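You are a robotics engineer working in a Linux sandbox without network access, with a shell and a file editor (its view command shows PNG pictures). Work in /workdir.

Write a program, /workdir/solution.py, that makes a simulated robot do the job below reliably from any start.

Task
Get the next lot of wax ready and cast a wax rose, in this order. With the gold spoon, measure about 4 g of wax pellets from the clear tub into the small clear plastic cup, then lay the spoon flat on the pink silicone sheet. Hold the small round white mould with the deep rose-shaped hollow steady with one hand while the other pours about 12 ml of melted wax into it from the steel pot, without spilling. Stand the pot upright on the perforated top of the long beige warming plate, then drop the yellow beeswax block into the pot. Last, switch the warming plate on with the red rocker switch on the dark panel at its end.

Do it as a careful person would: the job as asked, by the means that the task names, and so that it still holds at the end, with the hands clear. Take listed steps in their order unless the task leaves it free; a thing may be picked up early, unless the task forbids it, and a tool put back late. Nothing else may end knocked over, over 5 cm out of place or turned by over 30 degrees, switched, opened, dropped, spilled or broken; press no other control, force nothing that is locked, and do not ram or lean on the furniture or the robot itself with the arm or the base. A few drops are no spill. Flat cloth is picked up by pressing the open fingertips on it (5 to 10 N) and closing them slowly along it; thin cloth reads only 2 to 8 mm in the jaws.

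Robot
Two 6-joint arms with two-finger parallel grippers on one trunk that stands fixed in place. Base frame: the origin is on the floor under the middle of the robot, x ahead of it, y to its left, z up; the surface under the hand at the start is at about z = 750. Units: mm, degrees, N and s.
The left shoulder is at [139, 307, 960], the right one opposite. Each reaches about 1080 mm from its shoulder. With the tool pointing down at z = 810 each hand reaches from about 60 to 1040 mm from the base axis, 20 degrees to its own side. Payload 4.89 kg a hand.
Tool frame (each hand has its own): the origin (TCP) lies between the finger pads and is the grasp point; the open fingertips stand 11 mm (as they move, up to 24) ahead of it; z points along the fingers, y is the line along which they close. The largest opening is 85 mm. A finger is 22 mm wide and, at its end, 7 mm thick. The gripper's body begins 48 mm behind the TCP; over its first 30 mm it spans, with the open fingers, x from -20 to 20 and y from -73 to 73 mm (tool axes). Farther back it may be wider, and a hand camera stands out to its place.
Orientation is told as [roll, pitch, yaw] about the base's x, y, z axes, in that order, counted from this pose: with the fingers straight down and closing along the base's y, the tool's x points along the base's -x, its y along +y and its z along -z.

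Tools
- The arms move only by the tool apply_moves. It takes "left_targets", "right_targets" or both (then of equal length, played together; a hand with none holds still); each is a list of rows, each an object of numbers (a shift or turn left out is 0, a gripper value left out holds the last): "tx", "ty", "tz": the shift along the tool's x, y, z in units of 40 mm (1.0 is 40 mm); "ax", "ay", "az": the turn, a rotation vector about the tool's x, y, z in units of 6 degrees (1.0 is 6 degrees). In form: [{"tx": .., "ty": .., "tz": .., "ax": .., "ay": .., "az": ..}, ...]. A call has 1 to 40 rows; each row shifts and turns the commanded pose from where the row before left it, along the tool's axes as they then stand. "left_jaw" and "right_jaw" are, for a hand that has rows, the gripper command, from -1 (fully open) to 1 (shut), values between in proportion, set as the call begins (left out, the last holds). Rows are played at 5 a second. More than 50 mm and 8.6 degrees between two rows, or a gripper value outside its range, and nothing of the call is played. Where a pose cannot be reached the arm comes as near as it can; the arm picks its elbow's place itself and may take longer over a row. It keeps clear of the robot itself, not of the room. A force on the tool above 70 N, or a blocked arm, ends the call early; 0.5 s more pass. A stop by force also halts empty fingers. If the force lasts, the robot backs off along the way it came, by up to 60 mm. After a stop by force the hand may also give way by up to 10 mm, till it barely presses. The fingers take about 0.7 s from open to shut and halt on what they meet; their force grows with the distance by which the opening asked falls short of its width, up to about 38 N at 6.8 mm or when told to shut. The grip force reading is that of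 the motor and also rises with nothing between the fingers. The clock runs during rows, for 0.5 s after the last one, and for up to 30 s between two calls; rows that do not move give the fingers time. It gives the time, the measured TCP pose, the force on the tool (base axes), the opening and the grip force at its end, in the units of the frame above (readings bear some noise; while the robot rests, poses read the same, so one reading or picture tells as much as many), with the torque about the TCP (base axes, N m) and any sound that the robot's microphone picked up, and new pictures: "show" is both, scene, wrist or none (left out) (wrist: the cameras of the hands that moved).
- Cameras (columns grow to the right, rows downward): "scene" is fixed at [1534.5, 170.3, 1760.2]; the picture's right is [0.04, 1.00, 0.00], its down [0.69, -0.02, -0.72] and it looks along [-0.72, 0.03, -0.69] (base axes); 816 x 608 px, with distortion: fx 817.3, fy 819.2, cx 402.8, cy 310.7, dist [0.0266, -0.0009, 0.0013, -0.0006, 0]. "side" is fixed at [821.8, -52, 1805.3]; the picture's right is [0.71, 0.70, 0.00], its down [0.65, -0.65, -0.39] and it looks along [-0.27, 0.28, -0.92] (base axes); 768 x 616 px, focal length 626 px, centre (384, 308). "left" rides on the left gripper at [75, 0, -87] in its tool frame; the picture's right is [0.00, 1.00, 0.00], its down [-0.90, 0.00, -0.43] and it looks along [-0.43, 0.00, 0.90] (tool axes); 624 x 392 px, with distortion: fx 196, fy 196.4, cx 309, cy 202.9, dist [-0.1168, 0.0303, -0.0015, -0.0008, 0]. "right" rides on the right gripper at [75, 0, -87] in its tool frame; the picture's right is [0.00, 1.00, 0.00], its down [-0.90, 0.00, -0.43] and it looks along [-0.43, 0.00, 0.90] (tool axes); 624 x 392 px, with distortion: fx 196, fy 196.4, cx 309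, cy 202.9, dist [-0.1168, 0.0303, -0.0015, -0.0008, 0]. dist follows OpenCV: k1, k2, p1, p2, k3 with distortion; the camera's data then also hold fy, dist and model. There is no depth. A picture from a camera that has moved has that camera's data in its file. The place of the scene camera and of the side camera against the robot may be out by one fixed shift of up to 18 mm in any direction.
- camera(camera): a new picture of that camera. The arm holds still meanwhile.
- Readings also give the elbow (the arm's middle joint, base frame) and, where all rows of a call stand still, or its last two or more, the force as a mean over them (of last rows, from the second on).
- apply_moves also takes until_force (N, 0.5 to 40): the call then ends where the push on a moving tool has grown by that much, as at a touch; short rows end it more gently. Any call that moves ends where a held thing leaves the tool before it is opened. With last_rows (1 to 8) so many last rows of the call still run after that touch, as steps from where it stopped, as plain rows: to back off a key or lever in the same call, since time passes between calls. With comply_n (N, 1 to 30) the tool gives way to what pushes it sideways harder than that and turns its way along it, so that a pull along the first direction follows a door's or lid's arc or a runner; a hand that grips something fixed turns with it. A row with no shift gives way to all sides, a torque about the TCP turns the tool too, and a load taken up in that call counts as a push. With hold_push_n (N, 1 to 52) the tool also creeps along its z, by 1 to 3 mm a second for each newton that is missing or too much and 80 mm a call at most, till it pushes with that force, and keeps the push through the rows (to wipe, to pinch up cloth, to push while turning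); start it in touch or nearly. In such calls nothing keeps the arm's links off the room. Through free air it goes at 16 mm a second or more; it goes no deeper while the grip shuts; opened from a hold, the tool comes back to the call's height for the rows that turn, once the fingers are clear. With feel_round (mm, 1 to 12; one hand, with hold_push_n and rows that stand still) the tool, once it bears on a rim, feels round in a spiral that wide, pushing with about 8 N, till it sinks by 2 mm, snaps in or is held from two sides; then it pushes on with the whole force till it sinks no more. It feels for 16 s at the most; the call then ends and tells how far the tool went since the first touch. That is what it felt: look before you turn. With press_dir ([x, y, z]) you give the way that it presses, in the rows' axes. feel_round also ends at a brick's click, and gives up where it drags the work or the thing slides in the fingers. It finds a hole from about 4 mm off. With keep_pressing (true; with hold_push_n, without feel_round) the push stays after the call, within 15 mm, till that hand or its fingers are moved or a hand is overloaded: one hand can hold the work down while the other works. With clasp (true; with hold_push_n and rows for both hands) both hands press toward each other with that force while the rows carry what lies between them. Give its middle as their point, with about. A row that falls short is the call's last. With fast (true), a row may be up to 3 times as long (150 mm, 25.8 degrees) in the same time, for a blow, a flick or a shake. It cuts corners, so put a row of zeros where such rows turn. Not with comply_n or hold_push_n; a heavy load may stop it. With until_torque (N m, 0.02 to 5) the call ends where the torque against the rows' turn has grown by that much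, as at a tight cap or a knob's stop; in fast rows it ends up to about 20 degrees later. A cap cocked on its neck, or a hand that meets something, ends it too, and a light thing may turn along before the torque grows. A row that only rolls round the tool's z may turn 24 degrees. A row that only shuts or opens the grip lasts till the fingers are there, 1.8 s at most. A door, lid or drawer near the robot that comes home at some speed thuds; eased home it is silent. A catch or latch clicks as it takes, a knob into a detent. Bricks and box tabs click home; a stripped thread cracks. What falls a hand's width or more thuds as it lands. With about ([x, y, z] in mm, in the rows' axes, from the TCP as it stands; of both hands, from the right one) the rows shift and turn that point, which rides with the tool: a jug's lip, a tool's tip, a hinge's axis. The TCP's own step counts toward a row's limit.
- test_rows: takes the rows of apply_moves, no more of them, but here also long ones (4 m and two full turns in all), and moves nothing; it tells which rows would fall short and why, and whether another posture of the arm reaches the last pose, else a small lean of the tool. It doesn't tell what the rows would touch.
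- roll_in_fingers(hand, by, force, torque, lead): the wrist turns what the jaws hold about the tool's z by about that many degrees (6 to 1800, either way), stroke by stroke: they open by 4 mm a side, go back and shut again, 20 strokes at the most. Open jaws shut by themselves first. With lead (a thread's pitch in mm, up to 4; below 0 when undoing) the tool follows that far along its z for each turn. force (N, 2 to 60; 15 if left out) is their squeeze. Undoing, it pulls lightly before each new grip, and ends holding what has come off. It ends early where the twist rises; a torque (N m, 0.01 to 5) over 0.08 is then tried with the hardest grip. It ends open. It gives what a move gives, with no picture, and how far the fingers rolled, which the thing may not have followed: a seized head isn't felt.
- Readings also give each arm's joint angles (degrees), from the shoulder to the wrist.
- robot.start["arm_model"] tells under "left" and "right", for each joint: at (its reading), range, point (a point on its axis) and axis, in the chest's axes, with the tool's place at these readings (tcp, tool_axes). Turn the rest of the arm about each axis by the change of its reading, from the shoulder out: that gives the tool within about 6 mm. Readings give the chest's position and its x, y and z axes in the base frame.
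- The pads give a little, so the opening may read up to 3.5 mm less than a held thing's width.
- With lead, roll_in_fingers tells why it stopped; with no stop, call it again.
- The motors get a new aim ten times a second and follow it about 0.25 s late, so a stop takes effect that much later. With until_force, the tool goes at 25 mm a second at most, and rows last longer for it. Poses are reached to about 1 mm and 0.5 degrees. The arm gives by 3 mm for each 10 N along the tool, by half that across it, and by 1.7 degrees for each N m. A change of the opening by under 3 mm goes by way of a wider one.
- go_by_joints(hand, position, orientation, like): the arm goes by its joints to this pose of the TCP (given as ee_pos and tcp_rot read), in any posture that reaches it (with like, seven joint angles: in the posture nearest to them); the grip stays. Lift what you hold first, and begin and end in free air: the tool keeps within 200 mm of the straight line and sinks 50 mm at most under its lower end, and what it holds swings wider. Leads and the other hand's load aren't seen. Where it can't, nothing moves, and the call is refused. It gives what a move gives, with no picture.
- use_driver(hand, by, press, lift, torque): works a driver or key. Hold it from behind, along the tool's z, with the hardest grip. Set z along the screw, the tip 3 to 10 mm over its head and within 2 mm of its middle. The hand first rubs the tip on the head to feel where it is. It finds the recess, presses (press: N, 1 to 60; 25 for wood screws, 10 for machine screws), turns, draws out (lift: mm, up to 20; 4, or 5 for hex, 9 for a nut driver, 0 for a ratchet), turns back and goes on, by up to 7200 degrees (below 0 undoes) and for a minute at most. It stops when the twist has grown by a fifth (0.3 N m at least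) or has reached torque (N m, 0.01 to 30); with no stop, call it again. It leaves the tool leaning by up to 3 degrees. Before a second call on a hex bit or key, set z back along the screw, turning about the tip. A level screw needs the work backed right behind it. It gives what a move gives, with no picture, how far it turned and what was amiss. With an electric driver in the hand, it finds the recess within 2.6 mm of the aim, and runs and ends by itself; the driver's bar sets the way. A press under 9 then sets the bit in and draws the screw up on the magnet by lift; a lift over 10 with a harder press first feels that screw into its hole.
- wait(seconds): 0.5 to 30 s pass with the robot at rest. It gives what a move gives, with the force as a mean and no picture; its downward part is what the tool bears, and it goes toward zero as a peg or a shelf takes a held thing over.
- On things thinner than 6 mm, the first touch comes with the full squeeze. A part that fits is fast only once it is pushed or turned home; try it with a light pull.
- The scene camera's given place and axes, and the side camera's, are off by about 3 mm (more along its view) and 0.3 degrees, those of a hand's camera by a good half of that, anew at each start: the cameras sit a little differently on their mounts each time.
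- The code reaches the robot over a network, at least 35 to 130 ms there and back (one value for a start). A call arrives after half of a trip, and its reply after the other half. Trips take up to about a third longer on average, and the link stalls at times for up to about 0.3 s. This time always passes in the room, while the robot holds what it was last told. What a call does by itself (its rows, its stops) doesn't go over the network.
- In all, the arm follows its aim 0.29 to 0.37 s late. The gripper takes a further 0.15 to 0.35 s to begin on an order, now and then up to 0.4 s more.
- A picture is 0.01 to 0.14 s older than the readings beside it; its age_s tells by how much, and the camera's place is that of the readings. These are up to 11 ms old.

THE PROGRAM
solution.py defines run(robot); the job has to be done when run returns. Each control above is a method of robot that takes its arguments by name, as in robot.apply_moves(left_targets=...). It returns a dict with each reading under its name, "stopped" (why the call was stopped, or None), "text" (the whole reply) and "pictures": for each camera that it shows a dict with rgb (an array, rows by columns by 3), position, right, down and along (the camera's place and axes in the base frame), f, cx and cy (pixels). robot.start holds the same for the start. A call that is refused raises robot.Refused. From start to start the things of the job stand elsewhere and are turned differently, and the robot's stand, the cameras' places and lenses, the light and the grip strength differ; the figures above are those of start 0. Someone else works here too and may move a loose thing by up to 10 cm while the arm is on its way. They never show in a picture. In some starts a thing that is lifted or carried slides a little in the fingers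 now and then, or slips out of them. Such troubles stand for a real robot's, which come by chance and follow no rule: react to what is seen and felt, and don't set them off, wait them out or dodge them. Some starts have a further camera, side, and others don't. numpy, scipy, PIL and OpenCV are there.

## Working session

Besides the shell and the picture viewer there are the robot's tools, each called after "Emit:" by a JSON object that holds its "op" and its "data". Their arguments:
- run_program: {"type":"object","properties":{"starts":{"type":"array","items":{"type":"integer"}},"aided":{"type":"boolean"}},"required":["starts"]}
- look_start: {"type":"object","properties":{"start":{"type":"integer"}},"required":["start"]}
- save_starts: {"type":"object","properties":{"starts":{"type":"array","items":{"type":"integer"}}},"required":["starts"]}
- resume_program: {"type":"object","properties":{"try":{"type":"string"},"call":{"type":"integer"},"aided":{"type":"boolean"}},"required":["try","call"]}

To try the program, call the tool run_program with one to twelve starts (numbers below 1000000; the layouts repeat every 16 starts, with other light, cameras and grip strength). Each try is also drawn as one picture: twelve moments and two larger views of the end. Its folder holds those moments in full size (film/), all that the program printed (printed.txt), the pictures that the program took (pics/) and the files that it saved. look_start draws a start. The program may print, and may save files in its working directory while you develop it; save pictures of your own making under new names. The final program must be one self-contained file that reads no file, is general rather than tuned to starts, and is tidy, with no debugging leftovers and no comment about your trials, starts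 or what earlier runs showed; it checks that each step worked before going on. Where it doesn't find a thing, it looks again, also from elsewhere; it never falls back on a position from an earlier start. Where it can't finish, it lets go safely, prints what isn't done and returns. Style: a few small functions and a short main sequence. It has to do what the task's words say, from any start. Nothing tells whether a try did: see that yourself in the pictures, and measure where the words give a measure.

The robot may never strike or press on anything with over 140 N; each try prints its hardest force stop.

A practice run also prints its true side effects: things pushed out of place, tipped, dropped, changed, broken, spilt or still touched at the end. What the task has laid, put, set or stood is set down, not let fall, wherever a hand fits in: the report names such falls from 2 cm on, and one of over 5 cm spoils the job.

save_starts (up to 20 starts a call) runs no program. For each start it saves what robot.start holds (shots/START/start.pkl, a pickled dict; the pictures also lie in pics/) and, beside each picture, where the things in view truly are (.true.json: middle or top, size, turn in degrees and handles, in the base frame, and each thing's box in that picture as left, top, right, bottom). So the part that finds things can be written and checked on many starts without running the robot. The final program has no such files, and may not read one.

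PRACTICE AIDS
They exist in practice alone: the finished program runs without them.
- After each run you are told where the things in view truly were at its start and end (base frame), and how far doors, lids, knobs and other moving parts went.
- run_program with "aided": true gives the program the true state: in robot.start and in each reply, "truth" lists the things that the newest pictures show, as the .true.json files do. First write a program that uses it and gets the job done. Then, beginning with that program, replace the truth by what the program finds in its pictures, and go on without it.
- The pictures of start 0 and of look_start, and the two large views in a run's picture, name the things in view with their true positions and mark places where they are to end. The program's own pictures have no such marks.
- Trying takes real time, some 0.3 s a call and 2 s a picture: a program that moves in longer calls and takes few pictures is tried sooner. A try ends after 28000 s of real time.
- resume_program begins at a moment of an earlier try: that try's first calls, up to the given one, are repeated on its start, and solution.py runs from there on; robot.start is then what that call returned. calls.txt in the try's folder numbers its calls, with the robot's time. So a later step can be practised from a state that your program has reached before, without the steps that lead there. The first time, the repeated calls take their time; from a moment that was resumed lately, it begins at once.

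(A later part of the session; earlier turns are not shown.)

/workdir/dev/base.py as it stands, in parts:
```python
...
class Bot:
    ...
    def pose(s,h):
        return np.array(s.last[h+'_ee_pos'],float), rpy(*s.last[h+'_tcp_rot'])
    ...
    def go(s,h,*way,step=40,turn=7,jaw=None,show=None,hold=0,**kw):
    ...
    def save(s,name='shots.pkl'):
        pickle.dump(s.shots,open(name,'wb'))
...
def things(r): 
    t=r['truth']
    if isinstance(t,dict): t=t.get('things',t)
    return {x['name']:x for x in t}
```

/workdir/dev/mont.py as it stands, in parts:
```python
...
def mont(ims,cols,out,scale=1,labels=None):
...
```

View /tmp/a.png

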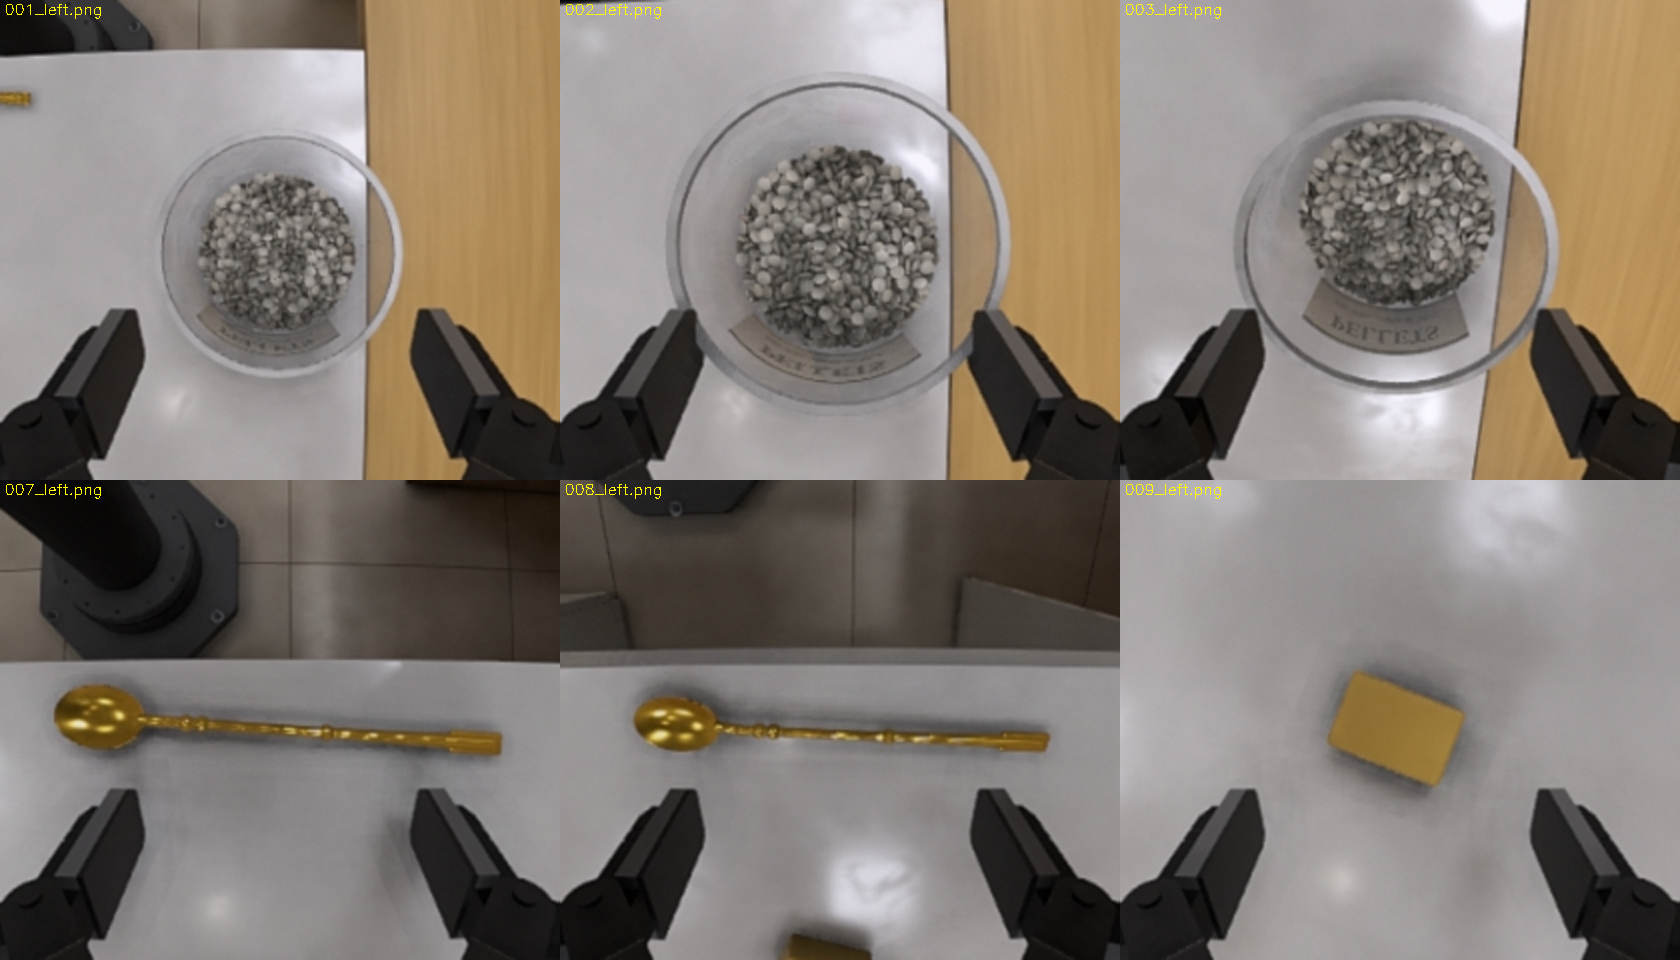

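View /tmp/b.png

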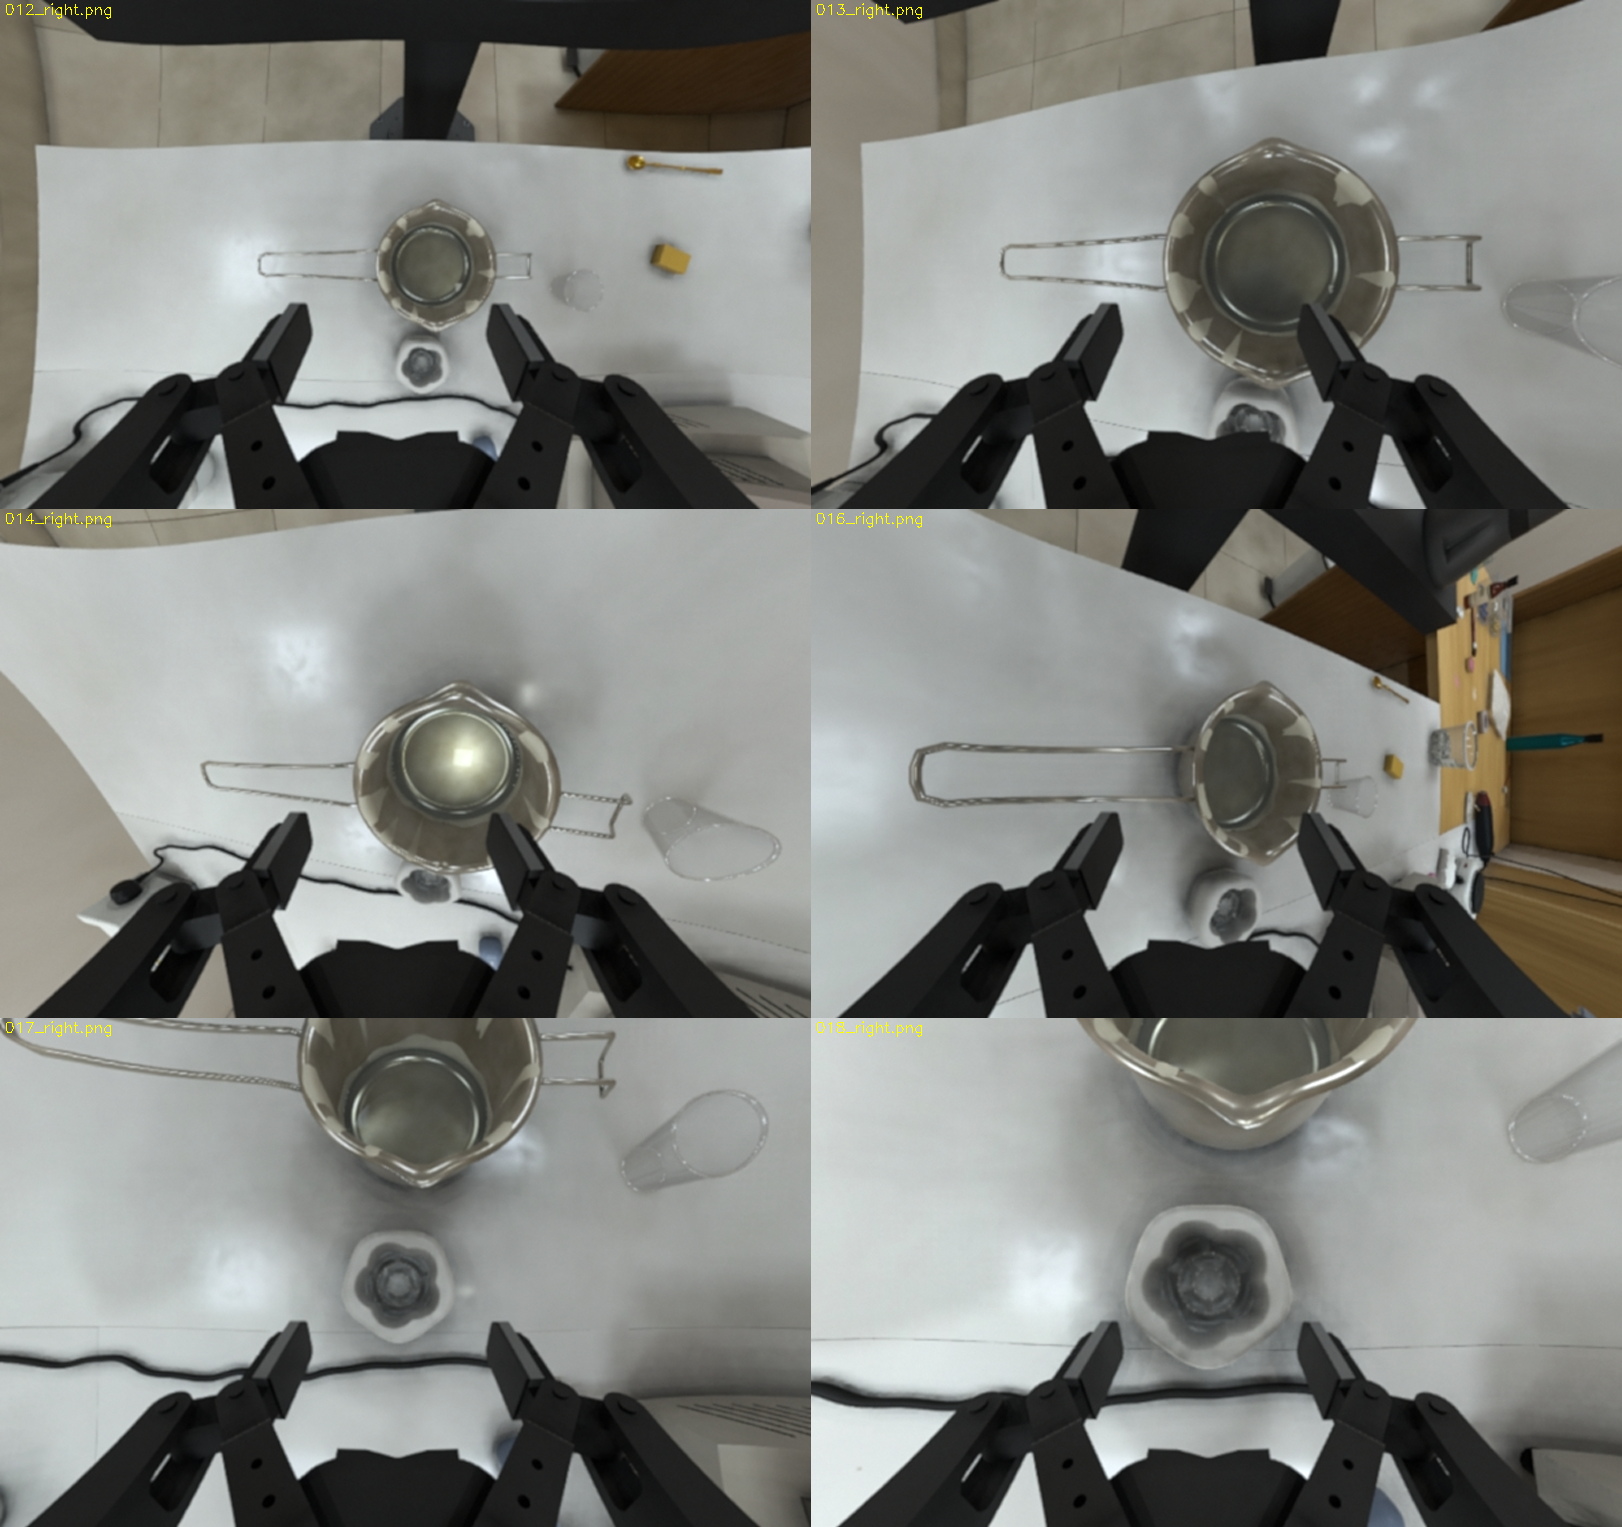

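View /tmp/c.png

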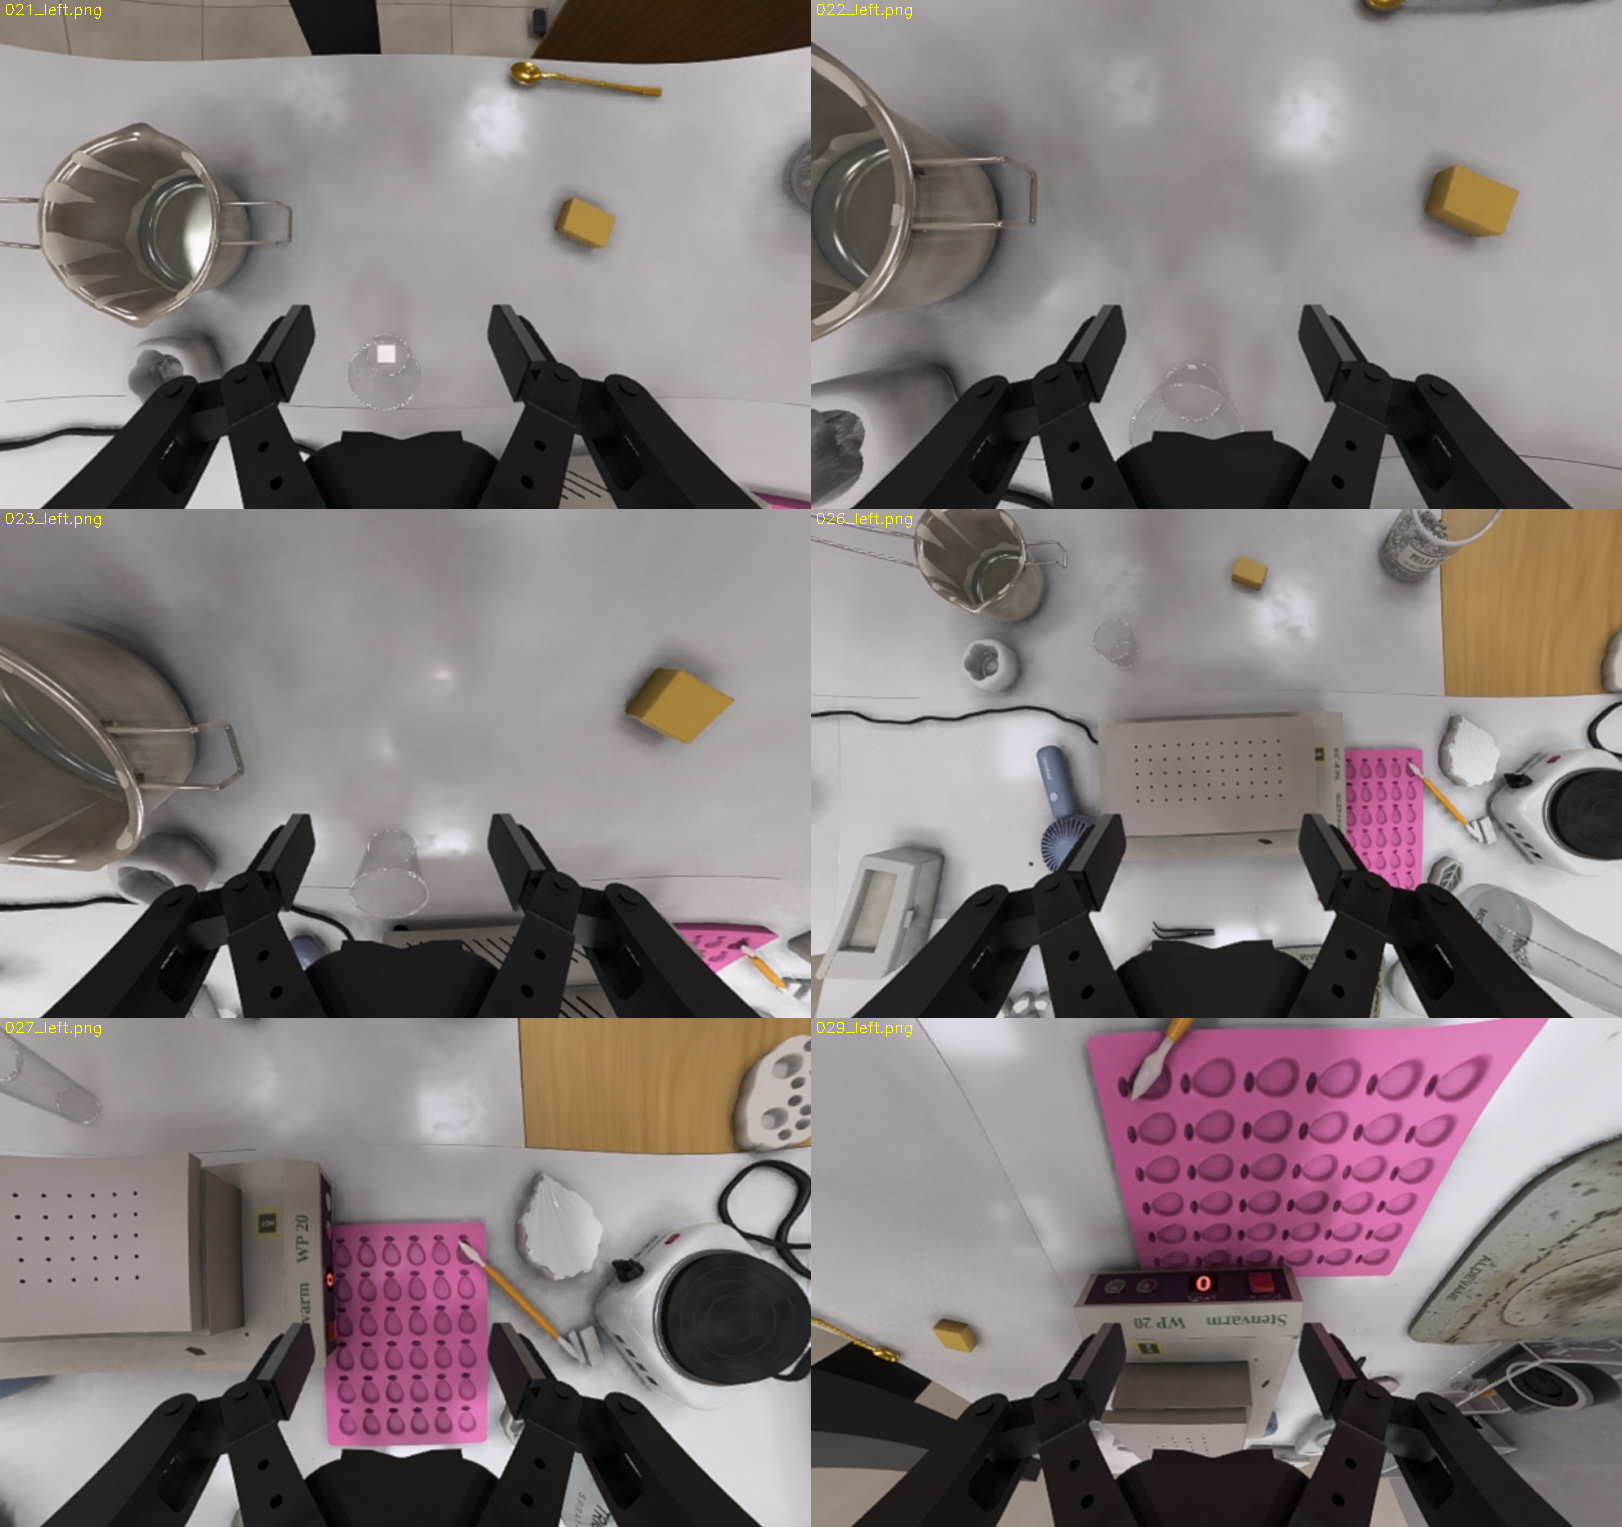

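```bash
cd /workdir; cat > dev/cam.py <<'EOF'
import numpy as np, cv2, json, pickle
def load(path):
    path=path.replace('.png','')
    p={k:(np.array(v) if isinstance(v,list) else v) for k,v in json.load(open(path+'.json')).items()}
    p['rgb']=cv2.imread(path+'.png')[:,:,::-1].copy(); return p
def project(p,X):
    X=np.asarray(X,float)-p['position']
    z=X@p['along']; x=X@p['right']/z; y=X@p['down']/z
    k1,k2,p1,p2,k3=p.get('dist',np.zeros(5)); r=x*x+y*y; g=1+r*(k1+r*(k2+r*k3))
    u=p['f']*(x*g+2*p1*x*y+p2*(r+2*x*x))+p['cx']; v=p.get('fy',p['f'])*(y*g+p1*(r+2*y*y)+2*p2*x*y)+p['cy']
    return np.where((z>1)[...,None],np.stack([u,v],-1),-1e4)
def ray(p,uv):
    uv=np.asarray(uv,float); K=np.array([[p['f'],0,p['cx']],[0,p.get('fy',p['f']),p['cy']],[0,0,1]])
    n=cv2.undistortPointsIter(uv.reshape(-1,1,2),K,np.array(p.get('dist',np.zeros(5)),float),None,None,(3,50,1e-7)).reshape(uv.shape)
    return n[...,:1]*p['right']+n[...,1:]*p['down']+p['along']
def hit(p,uv,z):
    d=ray(p,uv); return p['position']+d*((z-p['position'][2])/d[...,2:])
def tri(obs):
    A=np.zeros((3,3));b=np.zeros(3)
    for p,uv in obs:
        d=ray(p,uv); d/=np.linalg.norm(d); M=np.eye(3)-np.outer(d,d); A+=M; b+=M@p['position']
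    X=np.linalg.solve(A,b); return X,[np.round(project(p,X)-uv,1) for p,uv in obs]
def plane(p,c,u,v,hu,hv,res,grid=None):
    a=np.arange(-hu,hu,res); b=np.arange(-hv,hv,res)
    X=np.asarray(c,float)+a[None,:,None]*np.asarray(u,float)+b[:,None,None]*np.asarray(v,float)
    m=project(p,X).astype(np.float32)
    im=cv2.remap(p['rgb'],m[...,0],m[...,1],cv2.INTER_CUBIC)[:,:,::-1].copy()
    if grid:
        for t in np.arange(-(hu//grid)*grid,hu,grid):
            x=int(round((t+hu)/res)); cv2.line(im,(x,0),(x,6),(0,0,255),1); cv2.putText(im,'%g'%t,(x-8,18),0,.33,(0,0,255),1)
            for s in np.arange(-(hv//grid)*grid,hv,grid): cv2.circle(im,(x,int(round((s+hv)/res))),1,(0,0,255),-1)
        for s in np.arange(-(hv//grid)*grid,hv,grid): cv2.putText(im,'%g'%s,(0,int((s+hv)/res)+4),0,.33,(0,0,255),1)
    return im
def top(p,c,hu,hv,res,grid=None): return plane(p,c,[0,1,0],[1,0,0],hu,hv,res,grid)
EOF
cat > /tmp/m.py <<'EOF'
import sys; sys.path.insert(0,'/workdir/dev')
from cam import *; from mont import mont
d='/workdir/runs/002_start0/pics/'
a=np.radians(86); u=[np.cos(a),np.sin(a),0]; v=[np.sin(a),-np.cos(a),0]
ims=[plane(load(d+f),[354,311,755],u,v,85,20,.11,10) for f in ['007_left','008_left','006_left']]
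mont(ims,1,'/tmp/a.png')
ims=[top(load(d+f),[500,-50,z],210,85,.3,20) for f,z in [('013_right',824),('016_right',820)]]
mont(ims,1,'/tmp/b.png')
EOF
python3 /tmp/m.py
```

```text
(no output)
```

View /tmp/a.png

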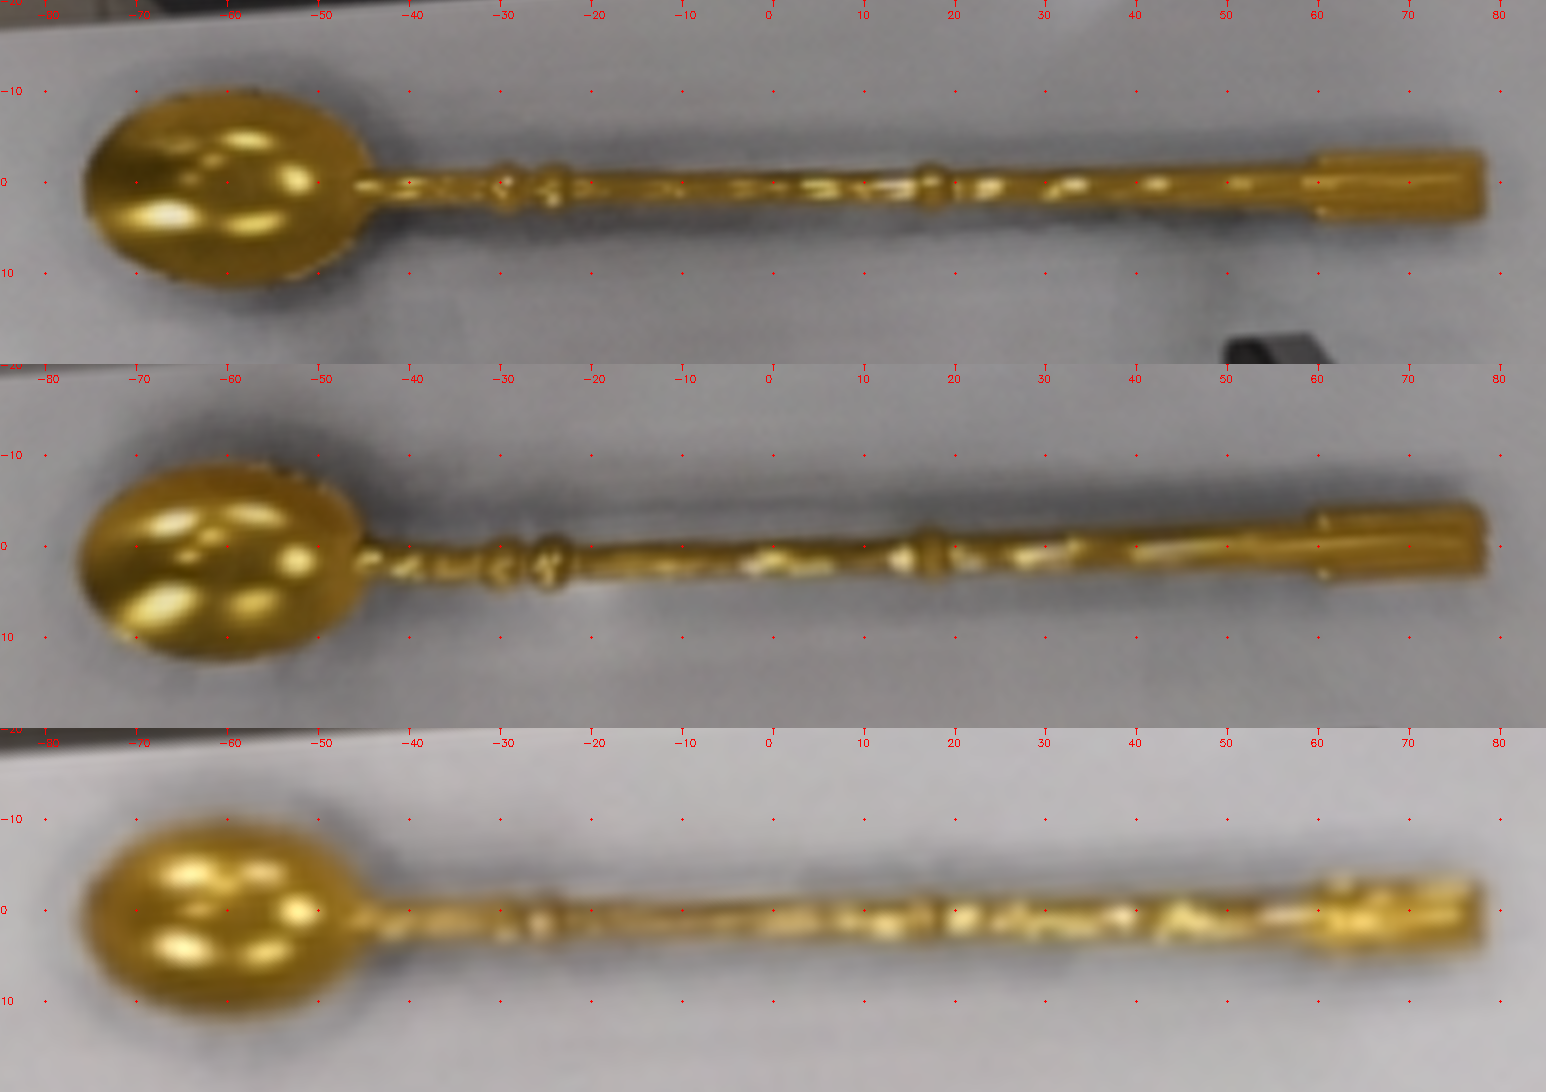

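View /tmp/b.png

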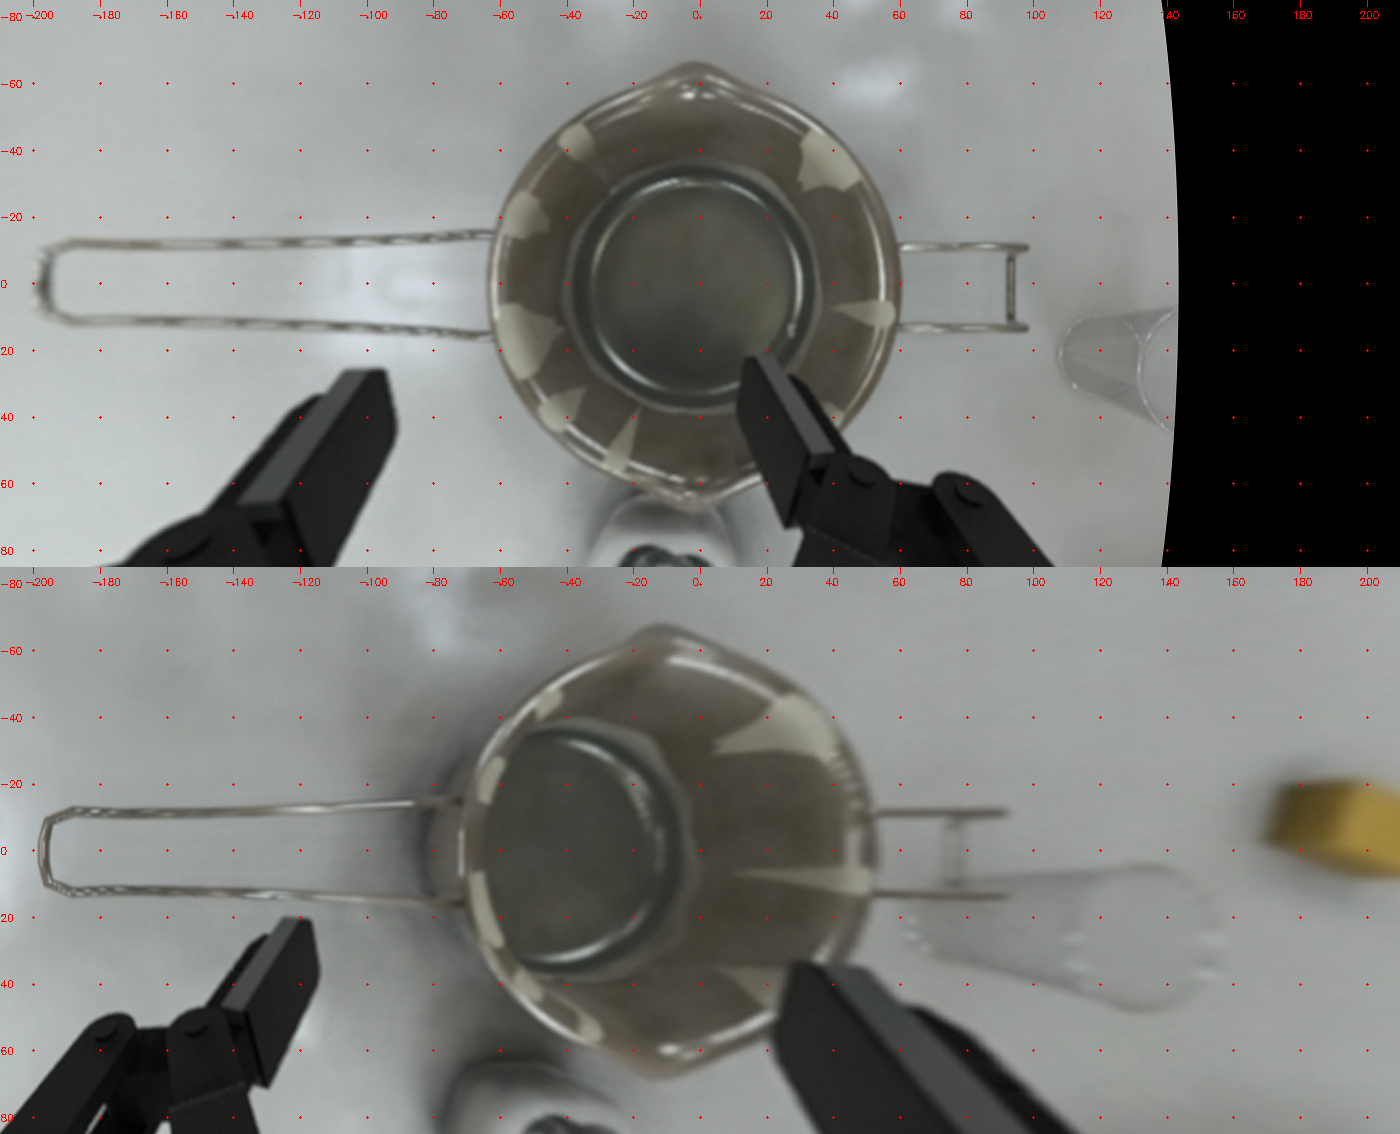

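```bash
cd /workdir; cat > /tmp/m.py <<'EOF'
import sys; sys.path.insert(0,'/workdir/dev')
from cam import *; from mont import mont
d='/workdir/runs/002_start0/pics/'
ims=[top(load(d+f),[500,-50,z],110,80,.4,20) for z in [810,814,818] for f in ['012_right','016_right','021_left']]
mont(ims,3,'/tmp/b.png')
ims=[plane(load(d+f),[500,-50,790],[0,1,0],[0,0,-1],210,50,.26,20) for f in ['017_right','026_left','000_scene']]
mont(ims,1,'/tmp/a.png')
EOF
python3 /tmp/m.py
```

```text
(no output)
```

View /tmp/b.png

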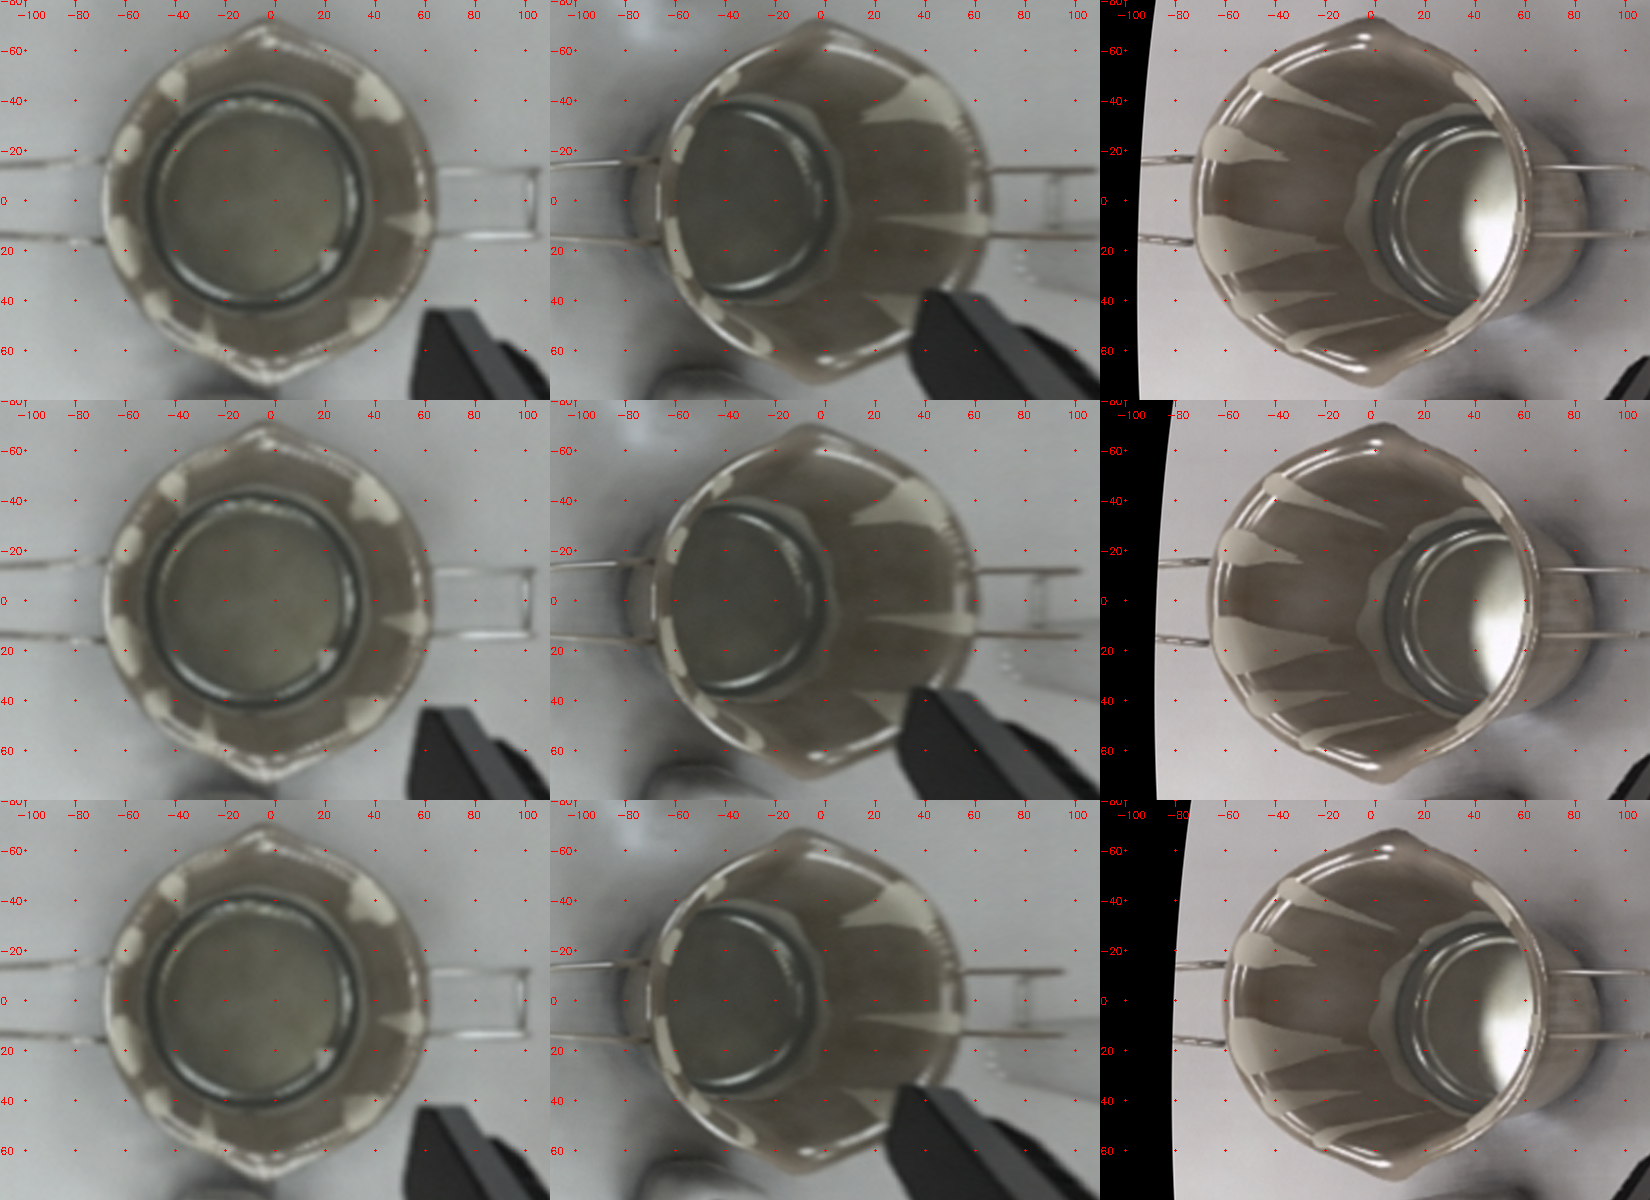

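```bash
cd /workdir; cat > /tmp/m.py <<'EOF'
import sys; sys.path.insert(0,'/workdir/dev')
from cam import *; from mont import mont
d='/workdir/runs/002_start0/pics/'
ims=[top(load(d+f),[443,546,z],60,60,.3,10) for z in [820,778] for f in ['003_left','004_left']]
ims+=[top(load(d+f),[623,-62,z],40,40,.2,10) for z in [786] for f in ['017_right','018_right']]
ims+=[top(load(d+f),[607,126,z],40,40,.2,10) for z in [795,751] for f in ['023_left']]
ims+=[plane(load(d+'000_scene'),c,[0,1,0],[0,0,-1],60,60,.3,10) for c in [[455,546,790],[530,136,790],[500,-52,790],[623,-62,790]]]
mont(ims,4,'/tmp/b.png')
EOF
python3 /tmp/m.py
```

```text
(no output)
```

View /tmp/b.png

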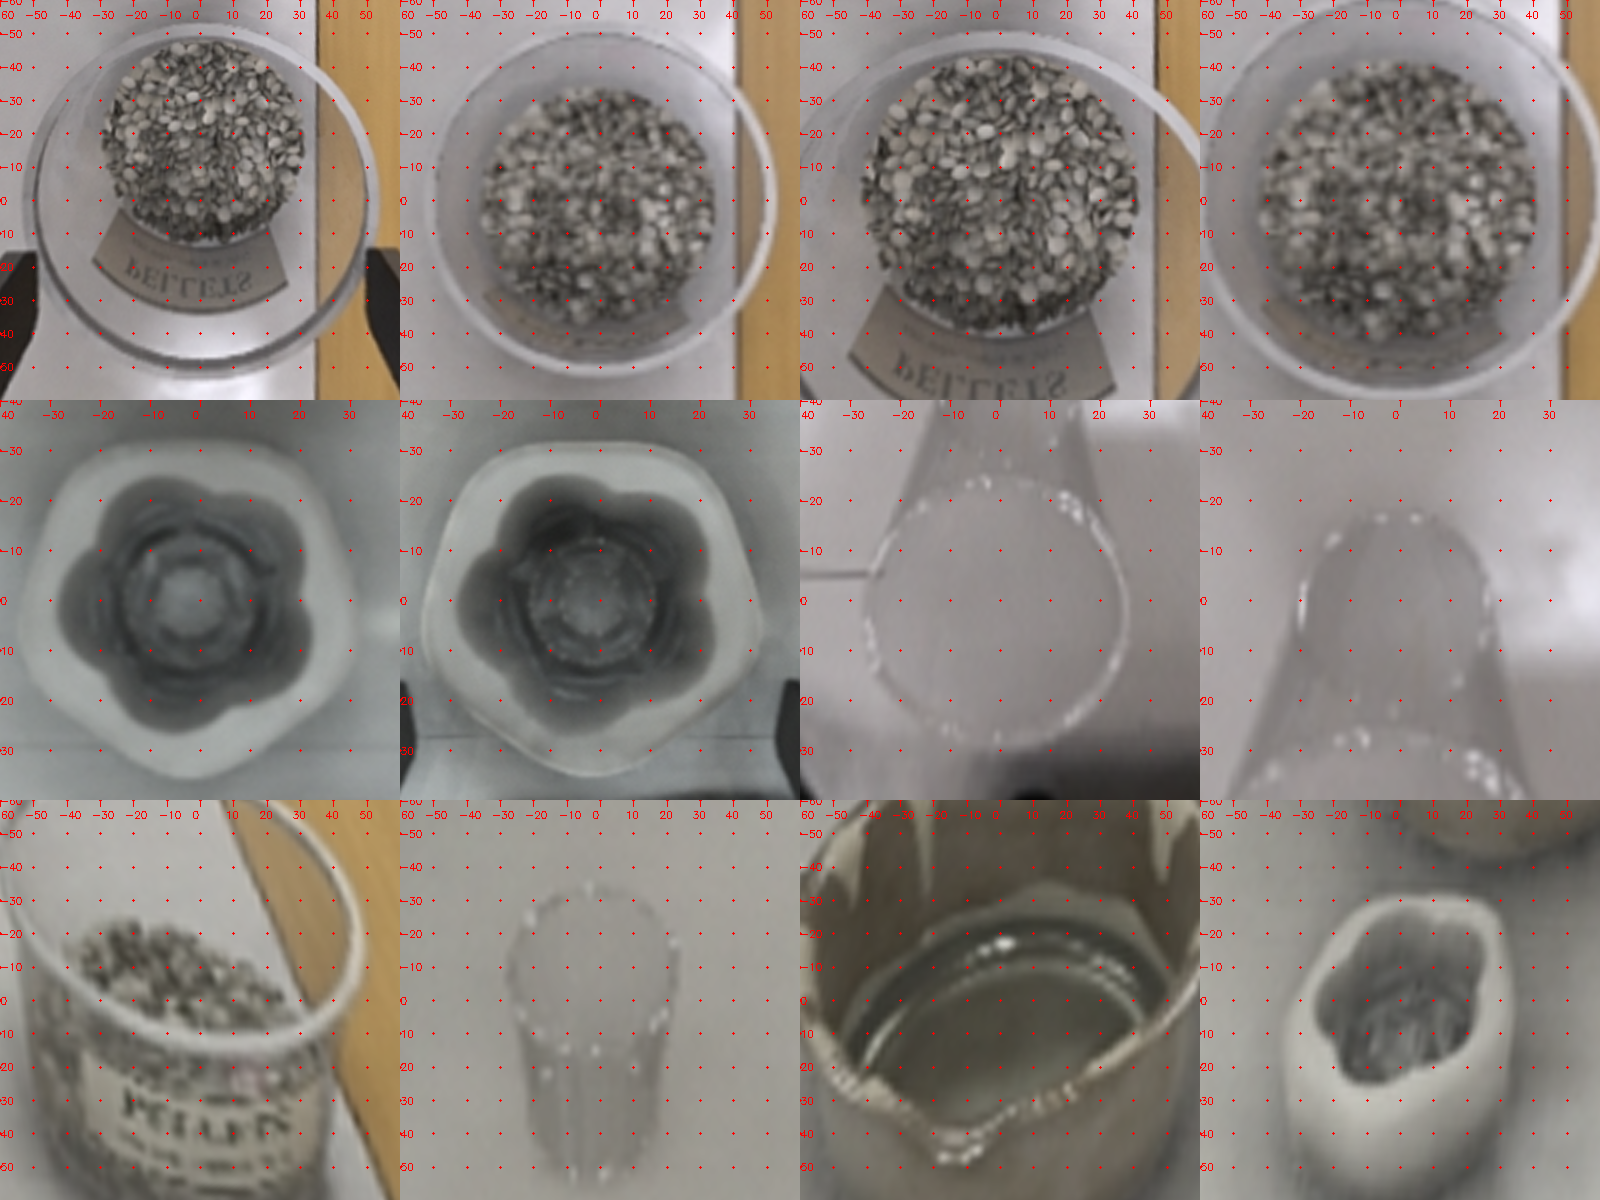

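```bash
cd /workdir; cat >> dev/base.py <<'EOF'
def H(p,R): 
    M=np.eye(4); M[:3,:3]=R; M[:3,3]=p; return M
def PR(M): return M[:3,3].copy(),M[:3,:3].copy()
def frame(p,head,pitch=0,roll=0): return H(p,Rot.from_euler('xyz',[roll,pitch,head],degrees=True).as_matrix())
def dirv(h): return np.array([np.cos(np.radians(h)),np.sin(np.radians(h)),0])
def jaw(w): return 1-2*w/85
inv=np.linalg.inv
def info(r,h): return r['time_s'],r[h+'_ee_pos'],r[h+'_tcp_rot'],'F',r[h+'_wrist_force'],'M',r[h+'_moment'],'w',r[h+'_gripper_width'],r[h+'_grip_force'],r[h+'_joint angles']
EOF
cat > /tmp/e2.py <<'EOF'
def run(robot):
    b=Bot(robot); T=things(robot.start); h='left'
    s=T['gold wax spoon']; head=s['yaw']+180
    S=frame(np.array(s['centre'])+60*dirv(head)+[0,0,4],head)
    al=np.radians(20)
    Rg=np.array([[np.cos(al),0,np.sin(al)],[0,-1,0],[np.sin(al),0,-np.cos(al)]]).T
    G=H(np.array([-102,0,-4])-Rg[:,2]*21,Rg)
    up=lambda M,z: H([0,0,z],np.eye(3))@M
    r=b.go(h,PR(up(S@G,100)),jaw=jaw(25),show='wrist'); print(info(r,h))
    r=b.go(h,PR(up(S@G,12)),show='wrist',hold=2); print(info(r,h))
    r=b.go(h,PR(up(S@G,-5)),step=2,until_force=3); print(info(r,h)); print(r['text'])
    p,R=b.pose(h)
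    r=b.go(h,(p+[0,0,2.5],R),hold=2); print(info(r,h))
    r=b.go(h,hold=6,jaw=1,show='wrist'); print(info(r,h))
    G=inv(S)@H(*b.pose(h)); print(G)
    r=b.go(h,PR(up(S@G,100)),show='wrist'); print(info(r,h),things(r).get('gold wax spoon'))
    for k in range(4):
        T.update(things(r))
        c=np.array(T['tub of wax pellets']['centre'],float); c[2]=0
        hd=-80
        W=lambda u,z,pi: PR(frame(c+u*dirv(hd)+[0,0,z],hd,pi)@G)
        r=b.go(h,W(-5,870,30),W(-5,840,55),show='wrist'); print(info(r,h))
        T.update(things(r)); c=np.array(T['tub of wax pellets']['centre'],float); c[2]=0
        r=b.go(h,W(-5,840,55),W(-5,790,55),step=15); 
        r=b.go(h,W(8,769,55),step=5,show='wrist' if k==0 else None); print(info(r,h))
        r=b.go(h,W(20,768,41),step=6,turn=3,show='wrist' if k==0 else None); print(info(r,h))
        r=b.go(h,W(22,780,34),W(22,795,25),step=6,turn=3,show='wrist' if k==0 else None); print(info(r,h))
        r=b.go(h,W(22,815,10),W(22,840,0),step=10,turn=4,show='wrist'); print(info(r,h)); print(r['truth'][:3])
        T.update(things(r)); c=np.array(T['small weighing cup']['centre'],float); c[2]=0
        r=b.go(h,W(-3,840,0),step=20,show='wrist')
        T.update(things(r)); c=np.array(T['small weighing cup']['centre'],float); c[2]=0
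        r=b.go(h,W(-3,840,0),W(-3,808,0),step=15)
        r=b.go(h,W(-3,800,25),W(-3,795,45),step=12,turn=5,show='wrist' if k==0 else None)
        r=b.go(h,W(-3,792,75),step=12,turn=5,hold=3,show='wrist'); print(r['text'])
        r=b.go(h,W(-3,830,60),W(-35,840,10),show='wrist'); print(r['truth'][:4])
    b.save()
EOF
cat dev/base.py /tmp/e2.py > solution.py
```

```text
(no output)
```

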